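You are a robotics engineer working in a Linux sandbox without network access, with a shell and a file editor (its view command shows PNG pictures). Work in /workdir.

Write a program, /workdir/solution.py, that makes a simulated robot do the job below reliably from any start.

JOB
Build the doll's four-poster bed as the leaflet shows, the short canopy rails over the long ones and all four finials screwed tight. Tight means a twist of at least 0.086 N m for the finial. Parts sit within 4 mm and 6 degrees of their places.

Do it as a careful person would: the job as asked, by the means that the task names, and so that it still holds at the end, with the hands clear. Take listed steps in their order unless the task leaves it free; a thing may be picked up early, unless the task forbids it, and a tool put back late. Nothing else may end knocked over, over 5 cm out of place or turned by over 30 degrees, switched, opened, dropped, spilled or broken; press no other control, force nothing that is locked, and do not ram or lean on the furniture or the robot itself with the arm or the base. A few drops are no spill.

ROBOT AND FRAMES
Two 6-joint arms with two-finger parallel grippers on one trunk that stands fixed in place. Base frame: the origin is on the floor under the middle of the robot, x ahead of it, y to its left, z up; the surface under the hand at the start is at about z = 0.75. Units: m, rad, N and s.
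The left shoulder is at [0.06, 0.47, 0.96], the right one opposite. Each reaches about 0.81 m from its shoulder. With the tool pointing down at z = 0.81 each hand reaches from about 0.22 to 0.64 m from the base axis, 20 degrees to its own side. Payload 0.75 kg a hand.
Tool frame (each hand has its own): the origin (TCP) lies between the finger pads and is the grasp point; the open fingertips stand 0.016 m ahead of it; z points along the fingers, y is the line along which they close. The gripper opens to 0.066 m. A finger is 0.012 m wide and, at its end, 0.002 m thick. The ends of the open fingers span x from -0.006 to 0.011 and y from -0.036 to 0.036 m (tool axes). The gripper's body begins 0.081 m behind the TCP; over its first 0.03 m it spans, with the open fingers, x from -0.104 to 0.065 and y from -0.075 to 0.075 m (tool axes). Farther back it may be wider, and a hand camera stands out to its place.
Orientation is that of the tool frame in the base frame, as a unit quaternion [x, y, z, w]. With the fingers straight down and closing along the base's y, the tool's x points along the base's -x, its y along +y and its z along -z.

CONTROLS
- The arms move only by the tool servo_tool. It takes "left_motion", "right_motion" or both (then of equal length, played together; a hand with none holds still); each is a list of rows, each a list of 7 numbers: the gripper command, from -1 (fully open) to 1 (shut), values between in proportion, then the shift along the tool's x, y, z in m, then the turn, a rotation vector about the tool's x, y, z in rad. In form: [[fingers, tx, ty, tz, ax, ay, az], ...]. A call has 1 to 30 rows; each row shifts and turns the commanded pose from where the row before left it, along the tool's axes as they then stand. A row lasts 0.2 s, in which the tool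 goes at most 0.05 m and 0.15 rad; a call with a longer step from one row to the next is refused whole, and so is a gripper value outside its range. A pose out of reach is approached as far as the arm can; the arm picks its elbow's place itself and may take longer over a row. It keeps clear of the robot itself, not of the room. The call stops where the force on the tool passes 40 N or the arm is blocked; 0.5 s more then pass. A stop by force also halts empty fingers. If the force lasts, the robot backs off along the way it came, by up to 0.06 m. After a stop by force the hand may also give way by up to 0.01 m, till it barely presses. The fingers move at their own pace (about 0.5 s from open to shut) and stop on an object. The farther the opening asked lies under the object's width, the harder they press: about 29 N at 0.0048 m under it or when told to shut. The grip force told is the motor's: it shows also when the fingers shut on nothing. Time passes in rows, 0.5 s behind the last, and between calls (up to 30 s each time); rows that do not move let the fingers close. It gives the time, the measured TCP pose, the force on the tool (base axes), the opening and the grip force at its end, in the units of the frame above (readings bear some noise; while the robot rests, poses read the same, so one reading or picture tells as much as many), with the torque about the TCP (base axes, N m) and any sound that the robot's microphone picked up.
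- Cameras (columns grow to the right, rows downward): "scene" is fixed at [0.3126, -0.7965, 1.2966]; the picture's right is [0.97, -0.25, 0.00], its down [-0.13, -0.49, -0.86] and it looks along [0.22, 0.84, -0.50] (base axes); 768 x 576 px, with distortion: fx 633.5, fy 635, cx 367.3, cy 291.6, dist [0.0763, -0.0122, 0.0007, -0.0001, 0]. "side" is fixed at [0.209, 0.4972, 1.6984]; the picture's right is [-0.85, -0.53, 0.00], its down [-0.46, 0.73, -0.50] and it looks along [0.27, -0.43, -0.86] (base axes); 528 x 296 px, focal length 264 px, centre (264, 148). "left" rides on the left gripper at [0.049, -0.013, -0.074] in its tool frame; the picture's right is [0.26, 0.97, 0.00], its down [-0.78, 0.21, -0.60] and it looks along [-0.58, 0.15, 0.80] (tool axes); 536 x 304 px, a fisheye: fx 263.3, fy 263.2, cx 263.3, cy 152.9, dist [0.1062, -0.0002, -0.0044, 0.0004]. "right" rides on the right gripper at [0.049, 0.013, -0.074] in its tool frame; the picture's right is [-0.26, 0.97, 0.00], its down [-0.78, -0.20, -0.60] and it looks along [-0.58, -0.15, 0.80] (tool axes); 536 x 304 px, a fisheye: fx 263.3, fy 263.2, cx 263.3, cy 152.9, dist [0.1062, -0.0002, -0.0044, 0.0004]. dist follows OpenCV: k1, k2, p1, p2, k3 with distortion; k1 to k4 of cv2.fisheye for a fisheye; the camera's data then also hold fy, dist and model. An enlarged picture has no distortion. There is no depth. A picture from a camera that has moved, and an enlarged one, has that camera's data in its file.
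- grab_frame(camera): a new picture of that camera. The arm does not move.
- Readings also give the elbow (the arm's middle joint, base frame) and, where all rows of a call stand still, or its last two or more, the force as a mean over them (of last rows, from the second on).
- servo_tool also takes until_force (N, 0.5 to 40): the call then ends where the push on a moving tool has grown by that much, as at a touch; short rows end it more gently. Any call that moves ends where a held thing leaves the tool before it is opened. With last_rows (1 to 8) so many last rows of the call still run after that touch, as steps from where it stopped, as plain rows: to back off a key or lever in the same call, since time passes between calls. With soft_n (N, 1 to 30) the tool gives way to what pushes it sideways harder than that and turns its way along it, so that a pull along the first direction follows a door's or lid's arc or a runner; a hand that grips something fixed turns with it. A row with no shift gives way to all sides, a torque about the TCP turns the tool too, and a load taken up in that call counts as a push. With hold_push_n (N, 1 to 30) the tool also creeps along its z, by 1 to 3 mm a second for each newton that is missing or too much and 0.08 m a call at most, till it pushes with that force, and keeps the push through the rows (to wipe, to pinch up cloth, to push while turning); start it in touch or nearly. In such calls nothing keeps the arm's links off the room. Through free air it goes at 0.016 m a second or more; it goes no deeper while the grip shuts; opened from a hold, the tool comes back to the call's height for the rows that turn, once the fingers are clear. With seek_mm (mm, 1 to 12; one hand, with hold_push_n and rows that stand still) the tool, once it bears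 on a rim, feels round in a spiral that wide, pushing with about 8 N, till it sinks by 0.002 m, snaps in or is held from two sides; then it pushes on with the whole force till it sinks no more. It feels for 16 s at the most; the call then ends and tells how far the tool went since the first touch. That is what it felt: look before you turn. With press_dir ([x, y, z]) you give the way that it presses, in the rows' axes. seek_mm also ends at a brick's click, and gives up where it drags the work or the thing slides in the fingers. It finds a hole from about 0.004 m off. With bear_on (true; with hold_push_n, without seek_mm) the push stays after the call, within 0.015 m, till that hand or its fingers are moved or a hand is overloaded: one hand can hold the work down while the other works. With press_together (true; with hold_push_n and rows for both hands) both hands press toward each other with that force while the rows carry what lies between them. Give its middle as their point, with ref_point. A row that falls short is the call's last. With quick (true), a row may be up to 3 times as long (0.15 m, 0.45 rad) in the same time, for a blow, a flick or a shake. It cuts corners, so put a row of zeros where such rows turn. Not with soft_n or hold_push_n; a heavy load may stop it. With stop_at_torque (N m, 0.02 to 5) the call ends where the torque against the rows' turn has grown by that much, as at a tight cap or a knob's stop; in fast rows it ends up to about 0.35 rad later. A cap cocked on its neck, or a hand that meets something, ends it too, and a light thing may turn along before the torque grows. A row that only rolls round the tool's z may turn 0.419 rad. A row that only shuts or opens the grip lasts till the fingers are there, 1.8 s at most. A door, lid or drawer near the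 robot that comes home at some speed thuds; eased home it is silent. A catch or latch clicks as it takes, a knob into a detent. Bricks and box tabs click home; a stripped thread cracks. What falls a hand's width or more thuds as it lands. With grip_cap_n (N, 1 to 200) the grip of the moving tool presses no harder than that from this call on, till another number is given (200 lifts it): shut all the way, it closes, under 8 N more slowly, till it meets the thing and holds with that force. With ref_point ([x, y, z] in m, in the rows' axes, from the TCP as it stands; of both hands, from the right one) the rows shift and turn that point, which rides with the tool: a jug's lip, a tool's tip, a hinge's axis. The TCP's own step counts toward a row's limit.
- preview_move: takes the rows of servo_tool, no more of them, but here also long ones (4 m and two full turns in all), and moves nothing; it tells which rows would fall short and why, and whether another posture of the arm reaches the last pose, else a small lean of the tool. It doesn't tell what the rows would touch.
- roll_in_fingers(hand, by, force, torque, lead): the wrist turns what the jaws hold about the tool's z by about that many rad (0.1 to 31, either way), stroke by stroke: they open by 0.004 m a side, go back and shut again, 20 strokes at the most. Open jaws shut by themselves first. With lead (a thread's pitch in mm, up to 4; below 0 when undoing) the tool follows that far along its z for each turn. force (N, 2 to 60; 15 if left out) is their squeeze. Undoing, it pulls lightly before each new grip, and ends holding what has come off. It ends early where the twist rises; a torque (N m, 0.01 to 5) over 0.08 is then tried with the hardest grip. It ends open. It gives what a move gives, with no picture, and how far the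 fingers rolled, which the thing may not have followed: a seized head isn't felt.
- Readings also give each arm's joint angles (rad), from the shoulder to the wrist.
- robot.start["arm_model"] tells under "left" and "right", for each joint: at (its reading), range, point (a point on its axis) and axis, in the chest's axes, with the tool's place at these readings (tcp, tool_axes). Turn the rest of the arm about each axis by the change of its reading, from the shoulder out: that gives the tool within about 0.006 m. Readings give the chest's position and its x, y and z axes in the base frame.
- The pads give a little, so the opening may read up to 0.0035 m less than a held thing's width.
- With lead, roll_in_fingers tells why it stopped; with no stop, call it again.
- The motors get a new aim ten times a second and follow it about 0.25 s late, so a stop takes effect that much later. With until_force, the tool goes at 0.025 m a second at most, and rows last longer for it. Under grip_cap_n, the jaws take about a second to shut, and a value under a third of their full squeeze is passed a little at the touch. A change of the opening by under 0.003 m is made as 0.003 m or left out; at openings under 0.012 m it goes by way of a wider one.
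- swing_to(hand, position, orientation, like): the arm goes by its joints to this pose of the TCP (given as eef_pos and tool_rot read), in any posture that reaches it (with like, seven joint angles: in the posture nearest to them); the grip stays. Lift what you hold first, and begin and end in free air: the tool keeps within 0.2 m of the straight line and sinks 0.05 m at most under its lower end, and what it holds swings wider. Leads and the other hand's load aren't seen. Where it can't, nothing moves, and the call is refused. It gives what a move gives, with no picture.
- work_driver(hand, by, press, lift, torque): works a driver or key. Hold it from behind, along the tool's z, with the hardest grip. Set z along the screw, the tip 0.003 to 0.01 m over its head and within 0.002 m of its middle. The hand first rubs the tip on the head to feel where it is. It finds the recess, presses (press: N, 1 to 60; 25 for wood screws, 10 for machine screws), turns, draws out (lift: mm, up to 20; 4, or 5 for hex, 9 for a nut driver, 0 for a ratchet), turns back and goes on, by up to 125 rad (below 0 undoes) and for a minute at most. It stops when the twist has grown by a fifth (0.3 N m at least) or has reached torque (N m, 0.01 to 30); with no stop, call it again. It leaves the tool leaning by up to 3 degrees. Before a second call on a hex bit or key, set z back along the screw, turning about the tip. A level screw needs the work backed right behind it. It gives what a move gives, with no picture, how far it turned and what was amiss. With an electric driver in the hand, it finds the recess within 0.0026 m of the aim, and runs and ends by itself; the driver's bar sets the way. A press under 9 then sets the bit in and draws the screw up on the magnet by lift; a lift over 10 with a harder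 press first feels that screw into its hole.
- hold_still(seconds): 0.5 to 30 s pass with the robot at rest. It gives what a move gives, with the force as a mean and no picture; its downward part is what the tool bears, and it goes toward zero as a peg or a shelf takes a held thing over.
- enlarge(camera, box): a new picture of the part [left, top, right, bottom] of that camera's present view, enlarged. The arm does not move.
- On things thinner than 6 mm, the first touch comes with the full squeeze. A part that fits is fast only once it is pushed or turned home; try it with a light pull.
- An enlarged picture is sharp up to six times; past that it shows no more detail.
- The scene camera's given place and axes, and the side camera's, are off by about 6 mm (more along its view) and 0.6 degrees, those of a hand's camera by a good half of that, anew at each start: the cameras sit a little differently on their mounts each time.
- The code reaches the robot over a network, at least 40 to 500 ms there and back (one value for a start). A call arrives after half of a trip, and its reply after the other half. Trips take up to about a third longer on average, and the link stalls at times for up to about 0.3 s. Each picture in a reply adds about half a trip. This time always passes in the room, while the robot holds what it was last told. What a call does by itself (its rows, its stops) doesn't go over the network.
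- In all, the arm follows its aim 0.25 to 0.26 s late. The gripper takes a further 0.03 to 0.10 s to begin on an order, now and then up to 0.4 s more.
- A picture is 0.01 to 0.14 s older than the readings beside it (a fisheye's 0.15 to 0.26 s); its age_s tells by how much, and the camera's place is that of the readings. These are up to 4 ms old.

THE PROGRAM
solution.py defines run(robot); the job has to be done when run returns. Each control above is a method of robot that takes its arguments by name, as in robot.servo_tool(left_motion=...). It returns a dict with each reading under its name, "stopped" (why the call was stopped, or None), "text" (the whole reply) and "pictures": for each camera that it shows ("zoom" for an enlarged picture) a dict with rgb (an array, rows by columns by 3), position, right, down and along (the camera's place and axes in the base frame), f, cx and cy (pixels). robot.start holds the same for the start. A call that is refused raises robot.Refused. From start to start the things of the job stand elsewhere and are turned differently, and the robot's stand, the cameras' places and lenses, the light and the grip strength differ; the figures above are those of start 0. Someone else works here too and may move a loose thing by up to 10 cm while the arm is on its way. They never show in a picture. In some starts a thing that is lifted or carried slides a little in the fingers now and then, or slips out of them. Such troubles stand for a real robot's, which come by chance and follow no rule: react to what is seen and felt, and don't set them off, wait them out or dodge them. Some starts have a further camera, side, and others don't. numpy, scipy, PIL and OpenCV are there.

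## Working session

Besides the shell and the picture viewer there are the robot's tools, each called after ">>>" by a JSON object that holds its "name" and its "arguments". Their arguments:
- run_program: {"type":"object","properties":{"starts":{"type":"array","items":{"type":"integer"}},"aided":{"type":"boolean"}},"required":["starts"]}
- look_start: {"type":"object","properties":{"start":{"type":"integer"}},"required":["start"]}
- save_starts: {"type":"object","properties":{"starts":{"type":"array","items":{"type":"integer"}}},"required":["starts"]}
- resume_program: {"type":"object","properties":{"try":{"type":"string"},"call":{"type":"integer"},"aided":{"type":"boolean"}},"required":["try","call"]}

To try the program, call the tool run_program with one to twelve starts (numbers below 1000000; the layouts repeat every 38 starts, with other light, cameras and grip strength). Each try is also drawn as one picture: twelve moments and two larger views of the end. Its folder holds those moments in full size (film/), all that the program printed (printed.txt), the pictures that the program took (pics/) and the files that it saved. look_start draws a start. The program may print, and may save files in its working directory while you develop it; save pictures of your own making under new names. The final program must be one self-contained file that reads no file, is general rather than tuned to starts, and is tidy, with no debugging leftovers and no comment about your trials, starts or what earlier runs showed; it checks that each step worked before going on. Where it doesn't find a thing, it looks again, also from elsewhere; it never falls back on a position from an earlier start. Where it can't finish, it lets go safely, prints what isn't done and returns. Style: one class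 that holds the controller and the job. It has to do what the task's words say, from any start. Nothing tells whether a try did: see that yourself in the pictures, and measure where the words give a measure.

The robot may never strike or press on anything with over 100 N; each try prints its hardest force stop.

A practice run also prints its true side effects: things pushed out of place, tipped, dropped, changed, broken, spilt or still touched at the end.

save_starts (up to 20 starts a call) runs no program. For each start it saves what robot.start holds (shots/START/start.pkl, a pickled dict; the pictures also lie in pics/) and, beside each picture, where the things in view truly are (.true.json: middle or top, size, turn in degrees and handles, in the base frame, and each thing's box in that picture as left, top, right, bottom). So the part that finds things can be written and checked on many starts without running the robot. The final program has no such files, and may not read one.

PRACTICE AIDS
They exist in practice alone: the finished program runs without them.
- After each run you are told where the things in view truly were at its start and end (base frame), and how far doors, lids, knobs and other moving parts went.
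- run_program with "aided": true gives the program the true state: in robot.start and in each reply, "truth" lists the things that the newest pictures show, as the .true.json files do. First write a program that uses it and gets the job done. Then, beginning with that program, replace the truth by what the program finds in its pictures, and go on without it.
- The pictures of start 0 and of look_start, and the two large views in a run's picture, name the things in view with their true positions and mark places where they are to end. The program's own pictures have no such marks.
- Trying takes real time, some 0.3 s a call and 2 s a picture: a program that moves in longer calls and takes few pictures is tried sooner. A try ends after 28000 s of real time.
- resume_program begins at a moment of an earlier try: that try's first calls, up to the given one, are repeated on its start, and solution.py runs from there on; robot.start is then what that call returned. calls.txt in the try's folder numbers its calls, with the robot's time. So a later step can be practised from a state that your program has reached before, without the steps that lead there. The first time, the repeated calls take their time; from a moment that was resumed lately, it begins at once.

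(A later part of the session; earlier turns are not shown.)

```bash
cd /workdir && cat src/76_fitting.py src/77_screwing.py src/80_job.py src/90_run.py dev/harness.py dev/job.py; cat tools/mk.sh tools/ed.py tools/off.py
```

```text
    # ------------------------------------------------------------ fitting parts

    def supports(self, sort, seat):
        """What takes each end of a part in a seat: the frame, or the post that stands there."""
        posts = [thing for thing in self.family(self.frame) if thing.kind is POST and seat[2, 3] > STUD[2]]
        return [min(posts, key=lambda post: np.linalg.norm(post.place[:2, 3] - end[:2]), default=self.frame)
                for end in apply(seat, sort.ends)]

    def lean(self, sort, seat):
        """How far the studs for a part's ends stand to the side of their places."""
        return np.array([(apply(support.place, STUD) - end) * (1, 1, 0) * (support.kind is POST)
                         for support, end in zip(self.supports(sort, seat), apply(seat, sort.ends))])

    def offset(self, part, seat):
        """Where a part's ends are against what takes them, in the frame's axes."""
        ends = apply(inv(self.where(self.frame)) @ self.where(part), part.kind.ends)
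        return ends - apply(seat, part.kind.ends) - self.lean(part.kind, seat)

    def over(self, part, seat, height, aside=0):
        """The pose of the tool that holds a part at a height over its seat, its ends so far aside."""
        moves, levers = self.lean(part.kind, seat) + aside, part.kind.ends @ seat[:3, :3].T
        yaw = np.cross(levers, moves)[:, 2].sum() / ((levers ** 2).sum() + 1e-9)
        return self.where(self.frame) @ shift(*moves.mean(0) + height * EZ) @ seat @ turn(EZ, yaw) @ inv(part.place)

    def doubt_of_ends(self, part, seat):
        rates = [self.where(part)[:3, :3] @ adjoint(shift(*-end))[:3] @ self.relation(part, support)
                 for end, support in zip(part.kind.ends, self.supports(part.kind, seat))]
        return np.mean([r @ self.covariance @ r.T for r in rates], 0)

    def watch(self, arm, points, doubt):
        """Takes a hand where its camera best clears up a doubt (3 by 3) about the level position of some points."""
        q, eyes = self.viewpoints(arm, points.mean(0), (0.16, 0.4), (12, 65))
        other = self.other(arm)
        in_the_way, cost = self.balls(other, other.q, other.opening), 0.03 * np.abs(q - arm.q).max(1)
        screens = [thing for thing in self.things + self.keep_outs if thing is not other.load]
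        for point in points:
            sight, away = unit(eyes - point), np.linalg.norm(eyes - point, axis=1)
            line = np.pad(np.linspace(point, eyes, 25, axis=1), ((0, 0), (0, 0), (0, 1)))[:, 3:]
            hidden = (gap_between(line, in_the_way) < 0.008) | (self.cast(point, eyes - point, screens)[0] < 1)
            hidden |= gap_between(moved(inv(self.tool_at(arm, q)), line), hand_balls(arm.side, WIDEST)[:2 * len(FINGER)]) < 0.006
            gained = (np.eye(3) - sight[:, :, None] * sight[:, None]) / (0.6 * MM * away[:, None, None]) ** 2
            left = np.linalg.inv(np.linalg.inv(doubt) + gained)
            cost += np.sqrt(left[:, 0, 0] + left[:, 1, 1]) / MM + hidden
        if len(q):
            self.travel(arm, q[cost.argmin()], WIDEST)

    def sight(self, arms, part):
        """Looks at a part's ends and at the bed round them."""
        ends = apply(self.where(part), part.kind.ends)
        bed = [thing for thing in self.family(self.frame) if thing is self.frame
               or thing is not part and distance(thing.kind.model, apply(inv(self.where(thing)), ends)).min() < 0.03]
        views = self.inspect(arms, ends, bed + [part])
        for things in bed, [part]:
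            if self.belied(views, things):
                raise RuntimeError(f'the {things[0].kind.name} is not where it should be')

    def jostled(self, part, seat):
        """Allows for what a touch between a part and its seat may have moved."""
        self.loosen(self.frame, (0.2, 0.2, 0, 0, 0, 1))
        for thing in [part] + [support for support in self.supports(part.kind, seat) if support.kind is POST]:
            self.covariance[thing.states, thing.states] += 0.001 * self.stray(thing)

    def line_up(self, arm, seat, wanted):
        """Gauges a held part against its seat, from further sides till it is as sure as wanted; gives its offset."""
        part = arm.load
        for look in range(3):
            self.sight([self.other(arm), arm], part)
            doubt = self.doubt_of_ends(part, seat)
            if look == 2 or np.trace(doubt) < wanted ** 2:
                return self.offset(part, seat)
            ends = apply(self.where(part), part.kind.ends)
            ends[:, 2] = (self.where(self.frame) @ seat)[2, 3] + part.kind.entry + 0.006
            self.watch(self.other(arm), ends, doubt)

    def lower(self, arm, seat, height, aside=0):
        """Lowers a held part toward a height over its seat; gives where its ends have got to."""
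        self.glide(arm, self.over(arm.load, seat, height, aside), pace=0.002, free=False)
        self.jostled(arm.load, seat)
        return self.line_up(arm, seat, 0.9 * MM)

    def insert(self, arm, seat):
        """Lowers a held part into its seat; where it lands on the rim, it is lifted and lowered again."""
        part, entry, drift = arm.load, arm.load.kind.entry, 0
        self.travel(arm, self.reach(arm, self.over(part, seat, entry + HOVER)))
        self.jostled(part, seat)
        for attempt in range(20):
            if attempt % 5 == 0:
                self.line_up(arm, seat, 0.4 * MM / (1 + attempt))
            self.glide(arm, self.over(part, seat, entry + 0.005), pace=0.003)
            offset = self.lower(arm, seat, entry - 0.005, -drift)
            for height in (-0.003, -0.006, -0.01) if offset[:, 2].max() < entry - 0.0016 else ():
                if self.lower(arm, seat, height)[:, 2].max() < 0.0012:
                    return
            drift = 0.8 * drift + 0.35 * np.clip(offset, -0.004, 0.004) * (1, 1, 0)
            self.glide(arm, self.over(part, seat, entry + 0.012), pace=0.004)
        raise RuntimeError(f'the {part.kind.name} does not go into its place')

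    # ------------------------------------------------------------ screwing finials

    def widest_stroke(self, finial):
        """The arm that can best turn a finial, and the poses of its tool, from the finial, through one stroke."""
        chosen, width, strokes = FINIAL.grips[:, 1, 1] > 0.99, FINIAL.widths[0], []
        grips = spins(48)[:, None] @ FINIAL.grips[chosen]
        tools = self.where(self.frame) @ shift(*finial.place[:2, 3], CANOPY) @ grips
        for arm in self.arms:
            q = self.reach(arm, np.array([tools, shift(0, 0, 0.008) @ tools]))
            free = self.within_range(q).all(0) & (q[0, ..., 4] > 0.35)
            free[free] = self.room(self.balls(arm, q[0][free], width + PLAY), [finial]) > 0
            sweeps = np.cumprod([np.roll(free, k, 0) for k in range(len(free))], 0).sum(0)
            sweeps *= self.grip_costs(arm, finial, tools, width, 0) < CRAMPED
            costs = FINIAL.costs[chosen] + 100 / (sweeps + 0.1)
            first, k = np.unravel_index(costs.argmin(), costs.shape)
            strokes.append((costs.min(), arm, grips[first - np.arange(sweeps[first, k]), k]))
        _, arm, stroke = min(strokes, key=lambda entry: entry[0])
        if len(stroke) < 4:
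            raise RuntimeError('no hand has room to turn the finial')
        return arm, stroke

    def stroke(self, arm, finial, grips, squeeze, limits=(np.inf,)):
        """Turns a finial in one stage for each limit, till the twist passes it, and comes back open; gives the twists."""
        path, twists = self.reach(arm, self.where(self.frame) @ shift(*finial.place[:3, 3]) @ grips), []
        for stage, limit in zip(np.array_split(np.arange(len(path)), len(limits)), limits):
            reply = self.drive(arm, path[stage], 0, free=False, wait=not twists, rest=0, grip_cap_n=squeeze)
            twists.append(reply[f'{arm.name}_ft_torque'][2])
            if twists[-1] > limit or arm.opening < FINIAL.widths[0] - 3 * MM:
                break
        self.drive(arm, path[np.r_[stage[-1]:0:-2, 0]], FINIAL.widths[0] + PLAY, wait=1, grip_cap_n=UNCAPPED)
        x, y, z = finial.place[:3, 3]
        self.reset(finial, self.frame, shift(x, y, max(z - PITCH * stage[-1] / 48, CANOPY)), (1, 1, 0.3, 5, 5, 0))
        self.loosen(self.frame, np.multiply((0.05, 0.05, 0, 0, 0, 0.3), squeeze))
        self.sight([arm], finial)
        return np.array(twists)

    def tighten(self, finial):
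        """Runs a finial down in a light grip, then turns it in a firm one till it has twice held against the twist."""
        arm, grips = self.widest_stroke(finial)
        self.rest([self.other(arm)])
        start = self.where(self.frame) @ shift(*finial.place[:3, 3]) @ grips[0]
        self.travel(arm, self.reach(arm, start @ BACK), FINIAL.widths[0] + PLAY)
        self.sight([arm], finial)
        self.glide(arm, self.where(self.frame) @ shift(*finial.place[:3, 3]) @ grips[0], pace=0.008)
        short = grips[:9]
        limits = self.stroke(arm, finial, short, FIRM, [np.inf] * (len(short) // 2)) + 2 * TIGHT
        for _ in range(400 // len(grips)):
            left = int(48 * (finial.place[2, 3] - CANOPY) / PITCH)
            self.stroke(arm, finial, grips[:max(left, 0) + 10], LIGHT)
            if left + 10 < len(grips):
                break
        held = 0
        for _ in range(10):
            twists = self.stroke(arm, finial, short, FIRM, limits)
            held = held + 1 if twists[-1] > limits[len(twists) - 1] else 0
            if held == 2:
                break
        self.tight.append(finial)
        self.glide(arm, self.where(arm.tool) @ BACK)

    # ------------------------------------------------------------ the job

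    def occupant(self, sort, seat):
        """The part that sits in a seat, or None."""
        sway = 0.0065 if seat[2, 3] > STUD[2] else 0.003
        for part, place in itertools.product(self.family(self.frame), seat @ sort.alike[:4]):
            if part.kind is sort and part.place[2, 2] > np.cos(0.2 if sort is FINIAL else 0.08):
                offset = self.offset(part, place)
                square = sort is not POST or part.place[:3, 0] @ place[:3, 0] > np.cos(0.2)
                if square and np.abs(offset[:, :2]).max() < sway and -0.008 < offset[:, 2].max() < 0.003:
                    return part
        return None

    def loose_parts(self):
        seated = [self.occupant(sort, seat) for sort, seat in STEPS]
        return [thing for thing in self.things if len(thing.kind.grips) and thing not in seated]

    def install(self, sort, seat):
        for arm in self.arms:
            if arm.load and arm.load.kind is not sort:
                self.put_aside(arm)
        parts = [part for part in self.loose_parts() if part.kind is sort]
        arm, seat = self.fetch(parts, seat @ sort.alike)
        part = arm.load
        self.insert(arm, seat)
        self.let_go(arm, self.frame)
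        self.sight(self.arms, part)
        if not self.occupant(sort, seat):
            raise RuntimeError(f'the {sort.name} does not sit in its place')

    def withdraw(self, arm):
        """Takes a hand back from where something went wrong, and sees whether it still holds its part."""
        if arm.load:
            self.set_fingers(arm, 0)
            if arm.opening < 0.003:
                self.lose(arm.load)
                arm.load = None
        if arm.grip == 0 and not arm.load:
            self.release(arm)
        elif self.clearance(arm, arm.q, arm.opening) < 0.008:
            tool = self.where(arm.tool)
            self.glide(arm, shift(0, 0, arm.load.kind.entry + HOVER) @ tool if arm.load else tool @ BACK, pace=0.006)

    def check_load(self, arm):
        """Sees how a part lies in the fingers; if it can't be made out, it is put down and looked for there."""
        part = arm.load
        for _ in range(2):
            self.covariance[part.states, part.states] += 2 * self.stray(part)
            views = self.inspect([arm], self.where(arm.tool)[:3, 3], [part], 0.08)
            if not self.belied(views, [part]):
                return
        self.put_aside(arm)
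        self.lose(part)

    def review(self):
        """Looks the bed and the trays over; what isn't where it should be counts as lost."""
        doubtful = [thing for thing in self.things if not (self.is_lost(thing) or self.holder(thing) or thing in self.trays)]
        for base in [self.frame, self.frame, *self.trays]:
            members = [thing for thing in doubtful if np.linalg.norm((self.where(thing) - self.where(base))[:2, 3]) < 0.17]
            if members:
                points = np.vstack([self.corners(thing) for thing in members])
                arm = self.free_arm(points.mean(0))
                view = self.look_from(arm, points, (0.3, 0.45), (40, 80), [arm.q])
                for thing in members if view else ():
                    if (self.track([view], thing, self.stray(thing)) or 0) > SURE:
                        doubtful.remove(thing)
            if self.frame in doubtful:
                doubtful.remove(self.frame)
                if not self.confirm(self.frame):
                    self.lose(self.frame)
                    return
        for thing in doubtful:
            if not self.confirm(thing):
                self.lose(thing)

    def recover(self):
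        """After a setback: frees the hands and finds out where everything is now."""
        for arm in sorted(self.arms, key=lambda arm: arm.load is not None):
            self.withdraw(arm)
        self.rest()
        for arm in self.arms:
            if arm.load:
                self.check_load(arm)
        self.review()

    def check(self):
        self.review()
        self.rest()
        self.checked = len(self.tasks()) == 1

    def tasks(self):
        """What is still to do, in order, as (words, method, arguments)."""
        if not self.surveyed:
            return [('find the kit and build the bed', self.survey, ())]
        return ([(f'find a {thing.kind.name}', self.search, (thing,)) for thing in self.things if self.is_lost(thing)]
                + [(f'fit a {step[0].name}', self.install, step) for step in STEPS if not self.occupant(*step)]
                + [('tighten a finial', self.tighten, (finial,)) for finial in self.finials if finial not in self.tight]
                + [('check the finished bed', self.check, ())] * (not self.checked))

    def build(self):
        """Works through the tasks; a setback is answered by a fresh look and a new try."""
        setbacks, shaken = [], False
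        while (tasks := self.tasks()) and len(setbacks) < 25 and setbacks.count(len(tasks)) < 6:
            words, method, arguments = ('recover', self.recover, ()) if shaken else tasks[0]
            shaken = not self.attempt(words, method, *arguments)
            setbacks += [len(tasks)] * shaken
        if tasks:
            for arm in self.arms:
                self.attempt('withdraw', self.withdraw, arm)
                if arm.load:
                    self.attempt('let go', self.put_aside, arm)
            self.attempt('take the hands away', self.rest)
            print('Not done:', '; '.join(words for words, _, _ in tasks))

    def attempt(self, words, method, *arguments):
        try:
            method(*arguments)
        except (RuntimeError, ValueError, self.robot.Refused) as trouble:
            print(f'Setback while trying to {words}: {trouble}')
            return False
        return True


def run(robot):
    BedBuilder(robot).build()


# ================================================================ development harness
import pickle, time, io, os, sys, traceback
cv2.setNumThreads(1)
try:
    import threadpoolctl; threadpoolctl.threadpool_limits(1)
except Exception: pass
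np.set_printoptions(precision=1, suppress=True, linewidth=200)
KINDS = {k.name: k for k in [FRAME, POST, FINIAL, HEADBOARD, FOOTBOARD, SLAT, LONG_RAIL, SHORT_RAIL, ROBOT_STAND, LEAFLET] + TRAYS}
class Pk(pickle.Pickler):
    def persistent_id(self, o):
        if isinstance(o, Record) and KINDS.get(getattr(o, 'name', None)) is o: return o.name
class Un(pickle.Unpickler):
    def persistent_load(self, n): return KINDS[n]
class Spy:
    def __init__(s, robot): s.r = robot; s.start = robot.start; s.Refused = robot.Refused; s.n = 0; s.truth = {}; s.f = open('replies.pkl', 'wb'); s.last = robot.start
    def __getattr__(s, name):
        def call(**k):
            r = getattr(s.r, name)(**k); s.n += 1; s.last = r
            pickle.dump((s.n, name, k, {a: b for a, b in r.items() if a != 'pictures'}), s.f); s.f.flush()
            if r.get('truth'): s.truth = r['truth']
            pass
            for l in r['text'].split('\n'):
                if not l.startswith(('left_', 'right_', 'chest', 'clock')) and 'joints allow' not in l and name != 'enlarge': print('#%d' % s.n, 'TEXT', l[:300], file=open('log.txt', 'a'))
            return r
        return call
def desc(k, n):
    g = k.grips[n]; p = apply(g, [.003, 0, 0]) * 1e3; return '(%d,%d,%d t%d w%d)' % (*p.round(), round(np.degrees(np.arccos(-g[2, 2]))), k.widths[n] * 1e3)
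class Dev(BedBuilder):
    def __init__(self, robot, state=None):
        os.makedirs('st', exist_ok=True); os.makedirs('ov', exist_ok=True)
        if state is None: super().__init__(Spy(robot))
        else:
            self.__dict__.update(Un(open(state, 'rb')).load())
            if robot is not None: self.robot = Spy(robot); self.read(robot.start)
            else: self.robot = Record(n=0, truth={})
    def dump(self, name, **more):
        Pk(open('st/%s.pkl' % name, 'wb')).dump({**{k: v for k, v in vars(self).items() if k not in ('robot', 'fits')}, **more})
    def say(self, *a): print('#%d' % self.robot.n, *a, flush=True, file=open('log.txt', 'a') if isinstance(self.robot, Spy) else sys.stdout)
    def develop(self, arm, picture):
        if isinstance(self.robot, Spy): self.dump('v%04d' % self.robot.n, shot=(arm.name, picture))
        view = super().develop(arm, picture); view.n = self.robot.n
        view.canvas = cv2.resize(picture['rgb'][..., ::-1], None, fx=2, fy=2, interpolation=cv2.INTER_CUBIC)
        m = cv2.resize((view.arm_depth < 5).astype(np.uint8), view.canvas.shape[1::-1], interpolation=cv2.INTER_NEAREST)
        cv2.drawContours(view.canvas, cv2.findContours(m, cv2.RETR_LIST, cv2.CHAIN_APPROX_NONE)[0], -1, (255, 0, 255), 1)
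        cv2.imwrite('ov/%04d.jpg' % view.n, view.canvas)
        return view
    def match(self, view, thing, *a):
        fit = super().match(view, thing, *a)
        if fit: fit.view, fit.thing = view, thing; self.__dict__.setdefault('fits', []).append(fit); del self.fits[:-40]
        return fit
    def paint(self, fit, used, tell=True):
        if getattr(self, 'quiet', False): return
        for u, w in zip(fit.marks.pixel, fit.matched):
            c = ((0, 255, 0) if w > 0.3 else (255, 255, 0)) if used else (0, 0, 255)
            cv2.circle(fit.view.canvas, tuple(np.rint(((u + 0.5) * 2 - 0.5) * 4).astype(int)), 6, c, -1, cv2.LINE_AA, 2)
        cv2.imwrite('ov/%04d.jpg' % fit.view.n, fit.view.canvas)
        mid = adjoint(shift(*-fit.thing.kind.model.middle)) @ fit.step
        if tell: self.say('   see' if used else '   REJ', fit.view.arm.name[0], fit.thing.kind.name, fit.thing.number, 'n%d q%.2f s%.1f' % (len(fit.matched), fit.quality, fit.surprise), mid * 1e3)
    def learn(self, rates, information, pull):
        for fit in getattr(self, 'fits', []):
            if fit.information is information: self.paint(fit, True)
        super().learn(rates, information, pull)
    def observe(self, view, thing):
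        fit = super().observe(view, thing)
        if fit and fit.quality <= CREDIBLE: self.paint(fit, False)
        return fit
    def track(self, views, thing, stray):
        self.quiet, self.trail, was, t = True, [], thing.place, time.process_time()
        q = super().track(views, thing, stray); self.quiet = False; each = []
        for v in views:
            m = self.marks(v, [thing], 5)
            if len(m.pixel) >= 12:
                f = fine_step(v, m, self.looseness(thing, (0.1, 0.1, 0.1, 1, 1, 1)), np.zeros(6), 1); f.view, f.thing = v, thing
                self.paint(f, q and q > CREDIBLE, False); each.append('%s%d:%d/%.2f' % (v.arm.name[0], v.n, len(m.pixel), f.quality))
        if q is not None: self.say('   trk' if q > CREDIBLE else '   LOST', thing.kind.name, thing.number, 'q%.2f' % q, *each, 'h%d' % len(self.trail), adjoint(shift(*-thing.kind.model.middle)) @ twist(inv(was) @ thing.place) * 1e3, *(['%.2f' % x for x in self.trail] if len(self.trail) > 1 else []))
        return q
    def agreement(self, *a):
        q = super().agreement(*a); self.__dict__.setdefault('trail', []).append(q or 0); return q
    def pick(self, arm, part, n): self.say('pick', arm.name, part.number, desc(part.kind, n)); super().pick(arm, part, n)
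    def hand_over(self, g, t, part, n, place): self.say('over', t.name, desc(part.kind, n), place[:3, 3] * 1e3); super().hand_over(g, t, part, n, place)
    def clasp(self, arm, part, width):
        try: super().clasp(arm, part, width)
        finally: self.say('clasp', arm.name, 'opening %.1f of %.1f' % (arm.opening * 1e3, width * 1e3))
    def lower(self, arm, seat, height, aside=0):
        part = arm.load; before = self.offset(part, seat).ravel() * 1e3; o = super().lower(arm, seat, height, aside)
        self.say('lower %.0f' % (height * 1e3), before, '->', o.ravel() * 1e3, 'sd', np.sqrt(np.diag(self.doubt_of_ends(part, seat))) * 1e4, 'aside', np.ravel(aside) * 1e3); return o
    def drive(self, arm, *a, **k):
        r = super().drive(arm, *a, **k)
        if k.get('grip_cap_n', 200) < 200: self.felt.append('%.2f/%.2f/%.1f' % (r[arm.name + '_ft_torque'][2], -np.array(r[arm.name + '_ft_torque']) @ links(arm.q)[-1][:3, 2], arm.opening * 1e3))
        return r
    def stroke(self, arm, finial, grips, squeeze, *a):
        self.felt = []
        try: return super().stroke(arm, finial, grips, squeeze, *a)
        finally: self.say('stroke', arm.name[0], len(grips), 't%.0f' % np.degrees(np.arccos(-grips[0][2, 2])), 'N%d' % squeeze, *self.felt, finial.place[:3, 3] * 1e3, *['yaw %d' % t['yaw'] for t in self.robot.truth if t['name'] == 'finial' and np.linalg.norm(t['centre'] - self.where(finial)[:3, 3]) < 0.04], 'bed', self.frame.place[:2, 3] * 1e3)
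    def install(self, sort, seat):
        super().install(sort, seat)
        part = min((t for t in self.family(self.frame) if t.kind is sort), key=lambda t: np.linalg.norm(t.place[:3, 3] - seat[:3, 3]))
        self.say('DONE', min((twist(inv(s) @ part.place) for s in seat @ sort.alike), key=np.linalg.norm) * 1e3)
    def attempt(self, words, method, *a):
        self.count = getattr(self, 'count', -1) + 1; self.dump('task%02d' % self.count)
        k = next((str(k) for k, s in enumerate(STEPS) if len(a) == 2 and s[1] is a[1]), words[:2] + str(getattr(a[0], 'number', '') if a else ''))
        self.say('=== STEP', k, 'task%02d' % self.count, words, 'cpu %.0f' % time.process_time(), time.strftime('%X'))
        def call():
            try: method(*a)
            except Exception as e:
                self.say('MISHAP', repr(e), '/'.join(f.name for f in traceback.extract_tb(e.__traceback__)[1:])); raise
        if os.path.exists('/workdir/dev/STOP') or self.count >= getattr(self, 'until', 99): raise KeyError('stop')
        return super().attempt(words, call)
    def report(self):
        sd = np.sqrt(np.diag(self.covariance)) * 1e3
        for a in self.arms: self.say(a.name, 'dq', a.offsets * 1e3, sd[a.joints.states], 'cam', twist(inv(CAMERA_MOUNTS[a.name]) @ a.camera.place) * 1e3, sd[a.camera.states], 'base', twist(shift(*-a.shoulder) @ a.base.place) * 1e3)
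        for t in self.things: self.say(t.number, t.kind.name, apply(self.where(t), t.kind.model.middle) * 1e3, np.degrees(rotvec(self.where(t))), 'rel', twist(t.place) * 1e3)
def run(robot):
    import json
    cfg = json.load(open('/workdir/dev/cfg.json')); t = time.process_time()
    d = Dev(robot, cfg.get('state')); d.until = cfg.get('until', 99)
    try: d.build()
    except Exception: traceback.print_exc(file=sys.stdout)
    d.report(); d.dump('end'); d.say('cpu', time.process_time() - t)
#!/bin/sh
# tools/mk.sh [dev/script.py]  -> solution.py (final if no script)
cd /workdir
if [ -n "$1" ]; then cat $(ls src/*.py | grep -v 90_run) dev/harness.py "$@" > solution.py; else cat src/*.py > solution.py; fi
cat $(ls src/*.py | grep -v 90_run) dev/harness.py > tools/lib.py
python3 -m py_compile solution.py && wc -l solution.py
def sub(f,a,b,n=1):
    p='/workdir/'+(f if '/' in f else __import__('glob').glob('/workdir/src/'+f+'*')[0][9:]); s=open(p).read()
    assert s.count(a)>=1 and (n==0 or s.count(a)==n),(f,s.count(a),a[:60]); open(p,'w').write(s.replace(a,b))
def fn(f,name,new):
    "replace a whole function or method"
    import re
    p='/workdir/'+(f if '/' in f else __import__('glob').glob('/workdir/src/'+f+'*')[0][9:]); L=open(p).read().split('\n')
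    i=[k for k,l in enumerate(L) if re.match(r'\s*def '+name+r'\(',l)]; assert len(i)==1,(name,i); i=i[0]
    ind=len(L[i])-len(L[i].lstrip()); j=i+1
    while j<len(L) and (not L[j].strip() or len(L[j])-len(L[j].lstrip())>ind): j+=1
    while not L[j-1].strip(): j-=1
    if L[i-1].strip().startswith('@'): i-=1
    L[i:j]=new.strip('\n').split('\n') if new else []
    if not new: del L[i-(1 if ind else 2):i]
    open(p,'w').write('\n'.join(L))
import os,sys,glob
os.environ['OMP_NUM_THREADS']='1'
sys.path.insert(0,'/workdir/tools')
from lib import *
os.makedirs('/workdir/tmp/off',exist_ok=True); os.chdir('/workdir/tmp/off')
def rundir(r): return glob.glob('/workdir/runs/%03d_start%s'%tuple([int(r.split('.')[0]),r.split('.')[1]]))[0]
def shots(r): return [int(f[-8:-4]) for f in sorted(glob.glob(rundir(r)+'/st/v*.pkl'))]
def load(r,n,state=None):
    "state just before picture n (or another state, with the arms of that picture)"
    d=Dev(None,rundir(r)+'/st/v%04d.pkl'%n); name,pic=d.shot
    if state:
        e=Dev(None,rundir(r)+'/st/%s.pkl'%state)
        for a,b in zip(e.arms,d.arms): a.q,a.opening=b.q,b.opening; e.reset(a.tool,a.joints,pose(),np.repeat([.2,1.3],3)); e.pose_joints(a)
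        d=e
    d.robot.n=n; arm=d.arms[name=='right']
    return d,d.develop(arm,pic)
def mont(files,cols=3,w=620,out='/workdir/tmp/a.png'): os.system('python3 /workdir/tools/mont.py %s %d %d %s'%(out,cols,w,' '.join(f if isinstance(f,str) else 'ov/%04d.jpg'%f for f in files)))
def replies(r):
    f=open(rundir(r)+'/replies.pkl','rb'); out={}
    while 1:
        try: e=pickle.load(f); out[e[0]]=e[1:]
        except Exception: return out
def extra(rep): return [l for l in rep['text'].split('\n') if not l.startswith(('left','right','chest','clock'))]
```

```bash
cd /workdir && for s in 2 3 5 13 17; do echo "== $s"; grep -E "stroke .* N25|STEP ti" runs/022_start$s/log.txt | sed -E 's#/[-0-9.]+/[0-9.]+##g' | cut -c1-110 | awk '/STEP/{c=0} {c++; if (c<=5) print}'; done | head -100
```

```text
== 2
#813 === STEP ti26 task20 tighten a finial cpu 127 09:37:02
#824 stroke r 9 t45 N25 0.15 0.19 0.16 0.02 [135.5  80.3 229.7] bed [536.2 -49.6]
#881 stroke r 9 t45 N25 0.38 [135.2  80.3 224. ] bed [536.  -49.5]
#885 stroke r 9 t45 N25 0.32 0.38 [135.3  80.2 224. ] bed [536.  -49.3]
#886 === STEP ti27 task21 tighten a finial cpu 135 09:46:57
#895 stroke r 9 t0 N25 0.01 0.05 -0.01 0.03 [133.9 -79.9 229.9] yaw -175 bed [536.6 -49.1]
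#933 stroke r 9 t0 N25 0.19 [134.4 -79.7 224. ] yaw -123 bed [536.3 -49.7]
#938 stroke r 9 t0 N25 0.14 0.09 0.19 [134.5 -79.7 224. ] yaw -129 bed [536.6 -49.6]
#939 === STEP ti28 task22 tighten a finial cpu 141 09:52:38
#950 stroke l 9 t15 N25 0.13 0.13 0.10 0.07 [-134.7  -80.   229.7] bed [536.1 -48.6]
#989 stroke l 9 t15 N25 0.12 0.11 0.15 0.12 [-135.6  -79.7  224. ] bed [535.4 -47.1]
#994 stroke l 9 t15 N25 0.17 0.27 0.38 [-135.3  -79.8  223.9] bed [535.4 -47. ]
#999 stroke l 9 t15 N25 0.30 0.14 0.38 [-135.1  -79.8  224. ] bed [535.1 -46.6]
#1000 === STEP ti29 task23 tighten a finial cpu 148 09:59:55
#1009 stroke l 9 t45 N25 0.17 0.12 0.06 0.10 [-135.7   79.3  230. ] bed [535.5 -46.9]
#1094 stroke l 9 t45 N25 0.25 0.33 [-134.6   80.5  224.1] bed [529.  -41.1]
#1098 stroke l 9 t45 N25 0.25 0.34 [-134.6   80.5  224.1] bed [529.5 -40.2]
== 3
#750 === STEP ti26 task23 tighten a finial cpu 109 09:31:44
#761 stroke r 9 t0 N25 0.01 0.05 0.05 0.05 [135.3 -79.9 229.8] bed [512.1 -64.9]
#797 stroke r 9 t0 N25 0.19 [134.9 -79.7 224. ] bed [511.6 -64.8]
#801 stroke r 9 t0 N25 0.18 0.25 [134.8 -79.7 224. ] bed [511.5 -65.1]
#802 === STEP ti27 task24 tighten a finial cpu 113 09:37:52
#813 stroke l 9 t45 N25 0.14 0.12 0.09 0.12 [-135.3   79.2  230. ] yaw 169 bed [511.8 -65.1]
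#918 stroke l 9 t45 N25 0.27 0.19 0.25 0.25 [-135.1   79.8  224.1] yaw -150 bed [512.1 -65.7]
#921 stroke l 9 t45 N25 0.37 [-135.    79.7  224.1] yaw -150 bed [511.8 -65.9]
#924 stroke l 9 t45 N25 0.36 [-135.1   79.7  224.2] yaw -150 bed [512.  -65.8]
#925 === STEP ti28 task25 tighten a finial cpu 123 09:50:58
#935 stroke r 9 t35 N25 0.17 0.13 0.10 0.00 [135.5  78.9 229.9] bed [512.9 -65.6]
#998 stroke r 9 t35 N25 0.44 [135.7  79.9 224.2] bed [508.2 -69.7]
#1001 stroke r 9 t35 N25 0.39 [135.8  79.9 224.2] bed [508.  -69.9]
#1002 === STEP ti29 task26 tighten a finial cpu 137 09:59:34
#1012 stroke l 9 t25 N25 0.14 0.17 0.11 0.10 [-134.6  -80.7  229.9] bed [507.5 -69.8]
#1062 stroke l 9 t25 N25 0.31 0.20 0.32 [-134.4  -79.9  224.1] bed [514.3 -73.2]
#1065 stroke l 9 t25 N25 0.42 [-134.5  -79.9  224.1] bed [517.2 -74. ]
== 5
#764 === STEP ti26 task20 tighten a finial cpu 107 09:31:29
#775 stroke r 9 t35 N25 0.16 0.14 0.10 0.09 [135.1 -79.5 229.5] bed [526.6  93.4]
#835 stroke r 9 t35 N25 0.22 0.27 0.26 0.09 [134.5 -79.6 224.1] bed [525.4  93.2]
#840 stroke r 9 t35 N25 0.24 0.26 0.29 [134.5 -79.6 224.1] bed [525.1  93.1]
#846 stroke r 9 t35 N25 0.18 0.20 0.20 0.13 [134.7 -79.7 224. ] bed [525.6  93.1]
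#857 === STEP ti27 task21 tighten a finial cpu 116 09:42:43
#867 stroke l 9 t0 N25 0.05 0.04 0.05 0.04 [-134.3  -80.7  229.8] bed [525.3  96.4]
#908 stroke l 9 t0 N25 0.22 0.19 0.11 0.13 [-134.7  -80.5  224. ] bed [525.8  96. ]
#914 stroke l 9 t0 N25 0.22 0.20 0.14 0.16 [-134.7  -80.4  224. ] bed [526.1  96.2]
#918 stroke l 9 t0 N25 0.20 0.22 [-134.6  -80.4  224. ] bed [526.2  96.2]
#959 === STEP ti28 task22 tighten a finial cpu 124 09:51:49
#969 stroke r 9 t55 N25 0.15 0.05 0.08 0.13 [135.7  80.2 229.6] bed [526.6  95.8]
#1077 stroke r 9 t55 N25 0.30 0.08 0.19 0.31 [136.   79.7 224.1] bed [529.3  90. ]
#1080 stroke r 9 t55 N25 0.33 [136.   79.7 224.1] bed [529.6  88.9]
#1081 === STEP ti29 task23 tighten a finial cpu 139 10:05:40
#1091 stroke l 9 t35 N25 0.17 0.15 0.13 0.15 [-133.4   81.3  229.8] yaw -101 bed [529.2  88.6]
#1140 stroke l 9 t35 N25 0.18 0.35 [-134.3   78.2  223.9] yaw -49 bed [530.4  88.8]
#1145 stroke l 9 t35 N25 0.24 0.29 0.33 [-134.1   78.5  224. ] yaw -57 bed [532.2  89.9]
== 13
#835 === STEP ti26 task20 tighten a finial cpu 145 09:32:31
#846 stroke l 9 t0 N25 0.04 0.03 0.03 0.04 [-134.7  -79.8  230.1] bed [529.8  73.3]
#887 stroke l 9 t0 N25 0.23 [-135.1  -79.9  224. ] bed [529.3  72. ]
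#893 stroke l 9 t0 N25 0.20 0.18 0.09 0.21 [-135.1  -79.9  224. ] bed [530.5  72.2]
#896 stroke l 9 t0 N25 0.25 [-135.1  -80.   224. ] bed [530.9  72.4]
#909 === STEP ti27 task21 tighten a finial cpu 153 09:40:26
#918 stroke l 9 t45 N25 0.20 0.25 0.17 0.10 [-134.2   79.5  229.7] bed [533.4  72.8]
#978 stroke l 9 t45 N25 0.25 0.36 0.34 0.15 [-134.6   80.   224.1] bed [534.3  72.9]
#984 stroke l 9 t45 N25 0.31 0.35 0.32 0.11 [-134.6   80.   224.1] bed [533.3  73.2]
#990 stroke l 9 t45 N25 0.27 0.23 0.31 0.13 [-134.7   80.1  224.1] bed [535.5  73.5]
#1032 === STEP ti28 task22 tighten a finial cpu 162 09:53:33
#1042 stroke r 9 t25 N25 0.12 0.11 0.05 0.04 [134.9 -80.2 229.7] yaw 157 bed [528.6  76.4]
#1096 stroke r 9 t25 N25 0.31 [135.7 -80.3 224.1] yaw -152 bed [528.5  77.5]
#1099 stroke r 9 t25 N25 0.32 [135.8 -80.2 224.1] yaw -152 bed [529.4  79.1]
#1100 === STEP ti29 task23 tighten a finial cpu 171 10:01:56
#1109 stroke r 9 t55 N25 0.18 0.06 0.07 0.18 [135.3  80.3 229.9] bed [529.2  78.6]
#1211 stroke r 9 t55 N25 0.35 0.11 0.18 0.38 [135.9  80.2 224.1] bed [527.8  70.8]
#1217 stroke r 9 t55 N25 0.30 0.02 0.17 0.32 [135.9  80.2 224. ] bed [523.7  67.1]
#1220 stroke r 9 t55 N25 0.29 [135.9  80.3 224. ] bed [521.2  59.4]
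== 17
```

```bash
cd /workdir && cp -r src tmp/src_v3 && cat tools/dry.py && grep -h "TEXT" runs/022_start*/log.txt | sed -E 's/^#[0-9]+ //; s/[-0-9.]+/N/g' | sort | uniq -c | sort -rn | cut -c1-220 | head -20
```

```text
# kinematic dry run of the planner on the known layouts: dry.py start...
import sys; sys.path.insert(0,'/workdir/tools')
from off import *
import json
class Fake:
    def __init__(s,st): s.start=st; s.calls=0; s.rows=0
class Dry(BedBuilder):
    def say(s,*a): pass
    def drive(s,arm,path,grip=None,**k):
        s.robot.calls+=1; s.robot.rows+=len(path)
        if grip is not None: arm.grip=arm.opening=grip
        if len(path):
            if not ((np.array(path)>JOINT_RANGE[0]-0.09)&(np.array(path)<JOINT_RANGE[1]+0.09)).all() and s.frame: s.out.append('RANGE! %s %s>%s'%('/'.join(f.name for f in traceback.extract_stack()[-4:-1]),(arm.q*100).astype(int),(path[-1]*100).astype(int)))
            arm.q=arm.aim=np.array(path[-1]); s.pose_joints(arm)
    def travel(s,arm,goal,grip=None): s.goal=goal; super().travel(arm,goal,grip)
    def clasp(s,arm,part,width): arm.opening=width-0.001
    def inspect(s,*a,**k): return []
    def command(s,arm,aims,grip=None,**k):
        if grip is not None: arm.grip=arm.opening=grip
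    def photograph(s,*a): return None
    def pick(s,arm,part,n): s.out.append('pick %s%s'%(arm.name[0],desc(part.kind,n))); super().pick(arm,part,n)
    def hand_over(s,g,t,part,n,place): s.out.append('over %s%s'%(t.name[0],desc(part.kind,n))); super().hand_over(g,t,part,n,place)
    def set_down(s,arm,place): part=arm.load; s.out.append('down %s up%.0f'%((place[:2,3]*100).round(),place[2,2])); super().set_down(arm,place); s.reset(part,None,place,1)
    def insert(s,arm,seat):
        part=arm.load; tool=lambda h: s.where(s.frame)@shift(0,0,h)@seat@inv(part.place)
        s.travel(arm,s.reach(arm,tool(part.kind.entry+HOVER)))
        s.watch(s.other(arm),apply(s.where(s.frame)@shift(0,0,part.kind.entry+.006)@seat,part.kind.ends),np.eye(3)*1e-7)
        s.glide(arm,tool(0)); s.out.append('q2 %.2f q4 %.2f'%(arm.q[2],arm.q[4])); s.let_go(arm,s.frame)
def desc(k,n):
    g=k.grips[n]; p=apply(g,[.003,0,0])*1e3; return '(%d,%d,%d t%d w%d)'%(*p.round(),round(np.degrees(np.arccos(-g[2,2]))),k.widths[n]*1e3)
def world(s,F=None):
    st=pickle.load(open(f'/workdir/shots/{s}/start.pkl','rb')); best={}
    for f in glob.glob(f'/workdir/shots/{s}/pics/*.true.json'):
        j=json.load(open(f)); j=j if isinstance(j,list) else j.get('things',j)
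        for name in {t['name'] for t in j}:
            L=[t for t in j if t['name']==name]
            if len(L)>len(best.get(name,[])): best[name]=L
    d=Dry(Fake(st)); d.floor=TABLE; d.out=[]
    P=lambda t: shift(*t['centre'][:2],TABLE)@turn(EZ,np.radians(-abs(t['yaw']) if t['yaw']<0 else t['yaw']-180))
    d.frame.place=P(best['doll bed frame'][0])
    for t,name in zip(d.trays,('long canopy rail','bed slat','doll bed headboard')):
        c=t.kind.contents[0][1][:2,3]; t.place=P(min(best[name],key=lambda t:t['centre'][0]))@shift(*-c,0)
    r=np.random.default_rng(s); n=0
    while n<4:
        p=apply(t.place,[r.uniform(-.15,.15),r.uniform(-.17,-.06),0]); g=d.ground(p+0.016*np.mgrid[-1:2,-1:2,0:1].reshape(3,-1).T,d.things)
        if np.ptp(g)<1e-3 and g[0]<.76: d.finials[n].place=shift(*p[:2],g[0])@turn(EZ,r.uniform(0,7))@FINIAL.rests[r.random()<.7]; n+=1
    for a in d.arms: a.q=a.aim=d.resting(a); d.pose_joints(a)
    return d
if __name__=='__main__':
  verbose='-v' in sys.argv
  for s in [int(a) for a in sys.argv[1:] if a!='-v']:
    d=world(s); T=time.process_time(); tot=[]
    for k,(sort,seat) in enumerate(STEPS):
        d.out=[]; t=time.process_time(); bad=False
        try: d.insert(*d.fetch([x for x in d.things if x.kind is sort and x.parent is not d.frame],seat@sort.alike))
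        except RuntimeError as e:
            Dev.dump(d,'dry%d_%d'%(s,k),goal=getattr(d,'goal',None)); d.out.append('FAIL %s %s'%(e,'/'.join(f.name for f in traceback.extract_tb(e.__traceback__)[1:]))); part=([a.load for a in d.arms if a.load]+[x for x in d.things if x.kind is sort and x.parent is not d.frame])[0]; d.reset(part,d.frame,seat,.1)
            for a in d.arms: a.load=None; a.q=d.resting(a); d.pose_joints(a)
        if k==17:
            for f in [x for x in d.things if x.kind is FINIAL]:
                try: a,g=d.widest_stroke(f); tot.append('%s%d/t%.0f'%(a.name[0],len(g),np.degrees(np.arccos(-g[0][2,2]))))
                except RuntimeError as e: tot.append('NONE')
            strokes=tot[-4:]
        tot+=d.out
        if verbose or any('FAIL' in o or '!' in o for o in d.out): print(' ',s,k,sort.name,*d.out,'%.1fs'%(time.process_time()-t))
    print(s,d.frame.place[:2,3]*1e3,'calls',d.robot.calls,'rows',d.robot.rows,'overs',sum(o[:4]=='over' for o in tot),'downs',sum(o[:4]=='down' for o in tot),'cpu %.0f'%(time.process_time()-T),*strokes,flush=True)
      3 TEXT stops so far: N, the hardest at N N
      2 TEXT stopped in row N (right hand): the held thing left the tool; the commanded pose is now the measured one
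      2 TEXT stopped in row N (left hand): the held thing left the tool; the commanded pose is now the measured one
      2 TEXT heard: thud, thud, thud, thud
      1 TEXT stopped in row N (right hand): the force on the tool passed its limit at N N (the readings are from after the stop); the commanded pose is now the measured one
```

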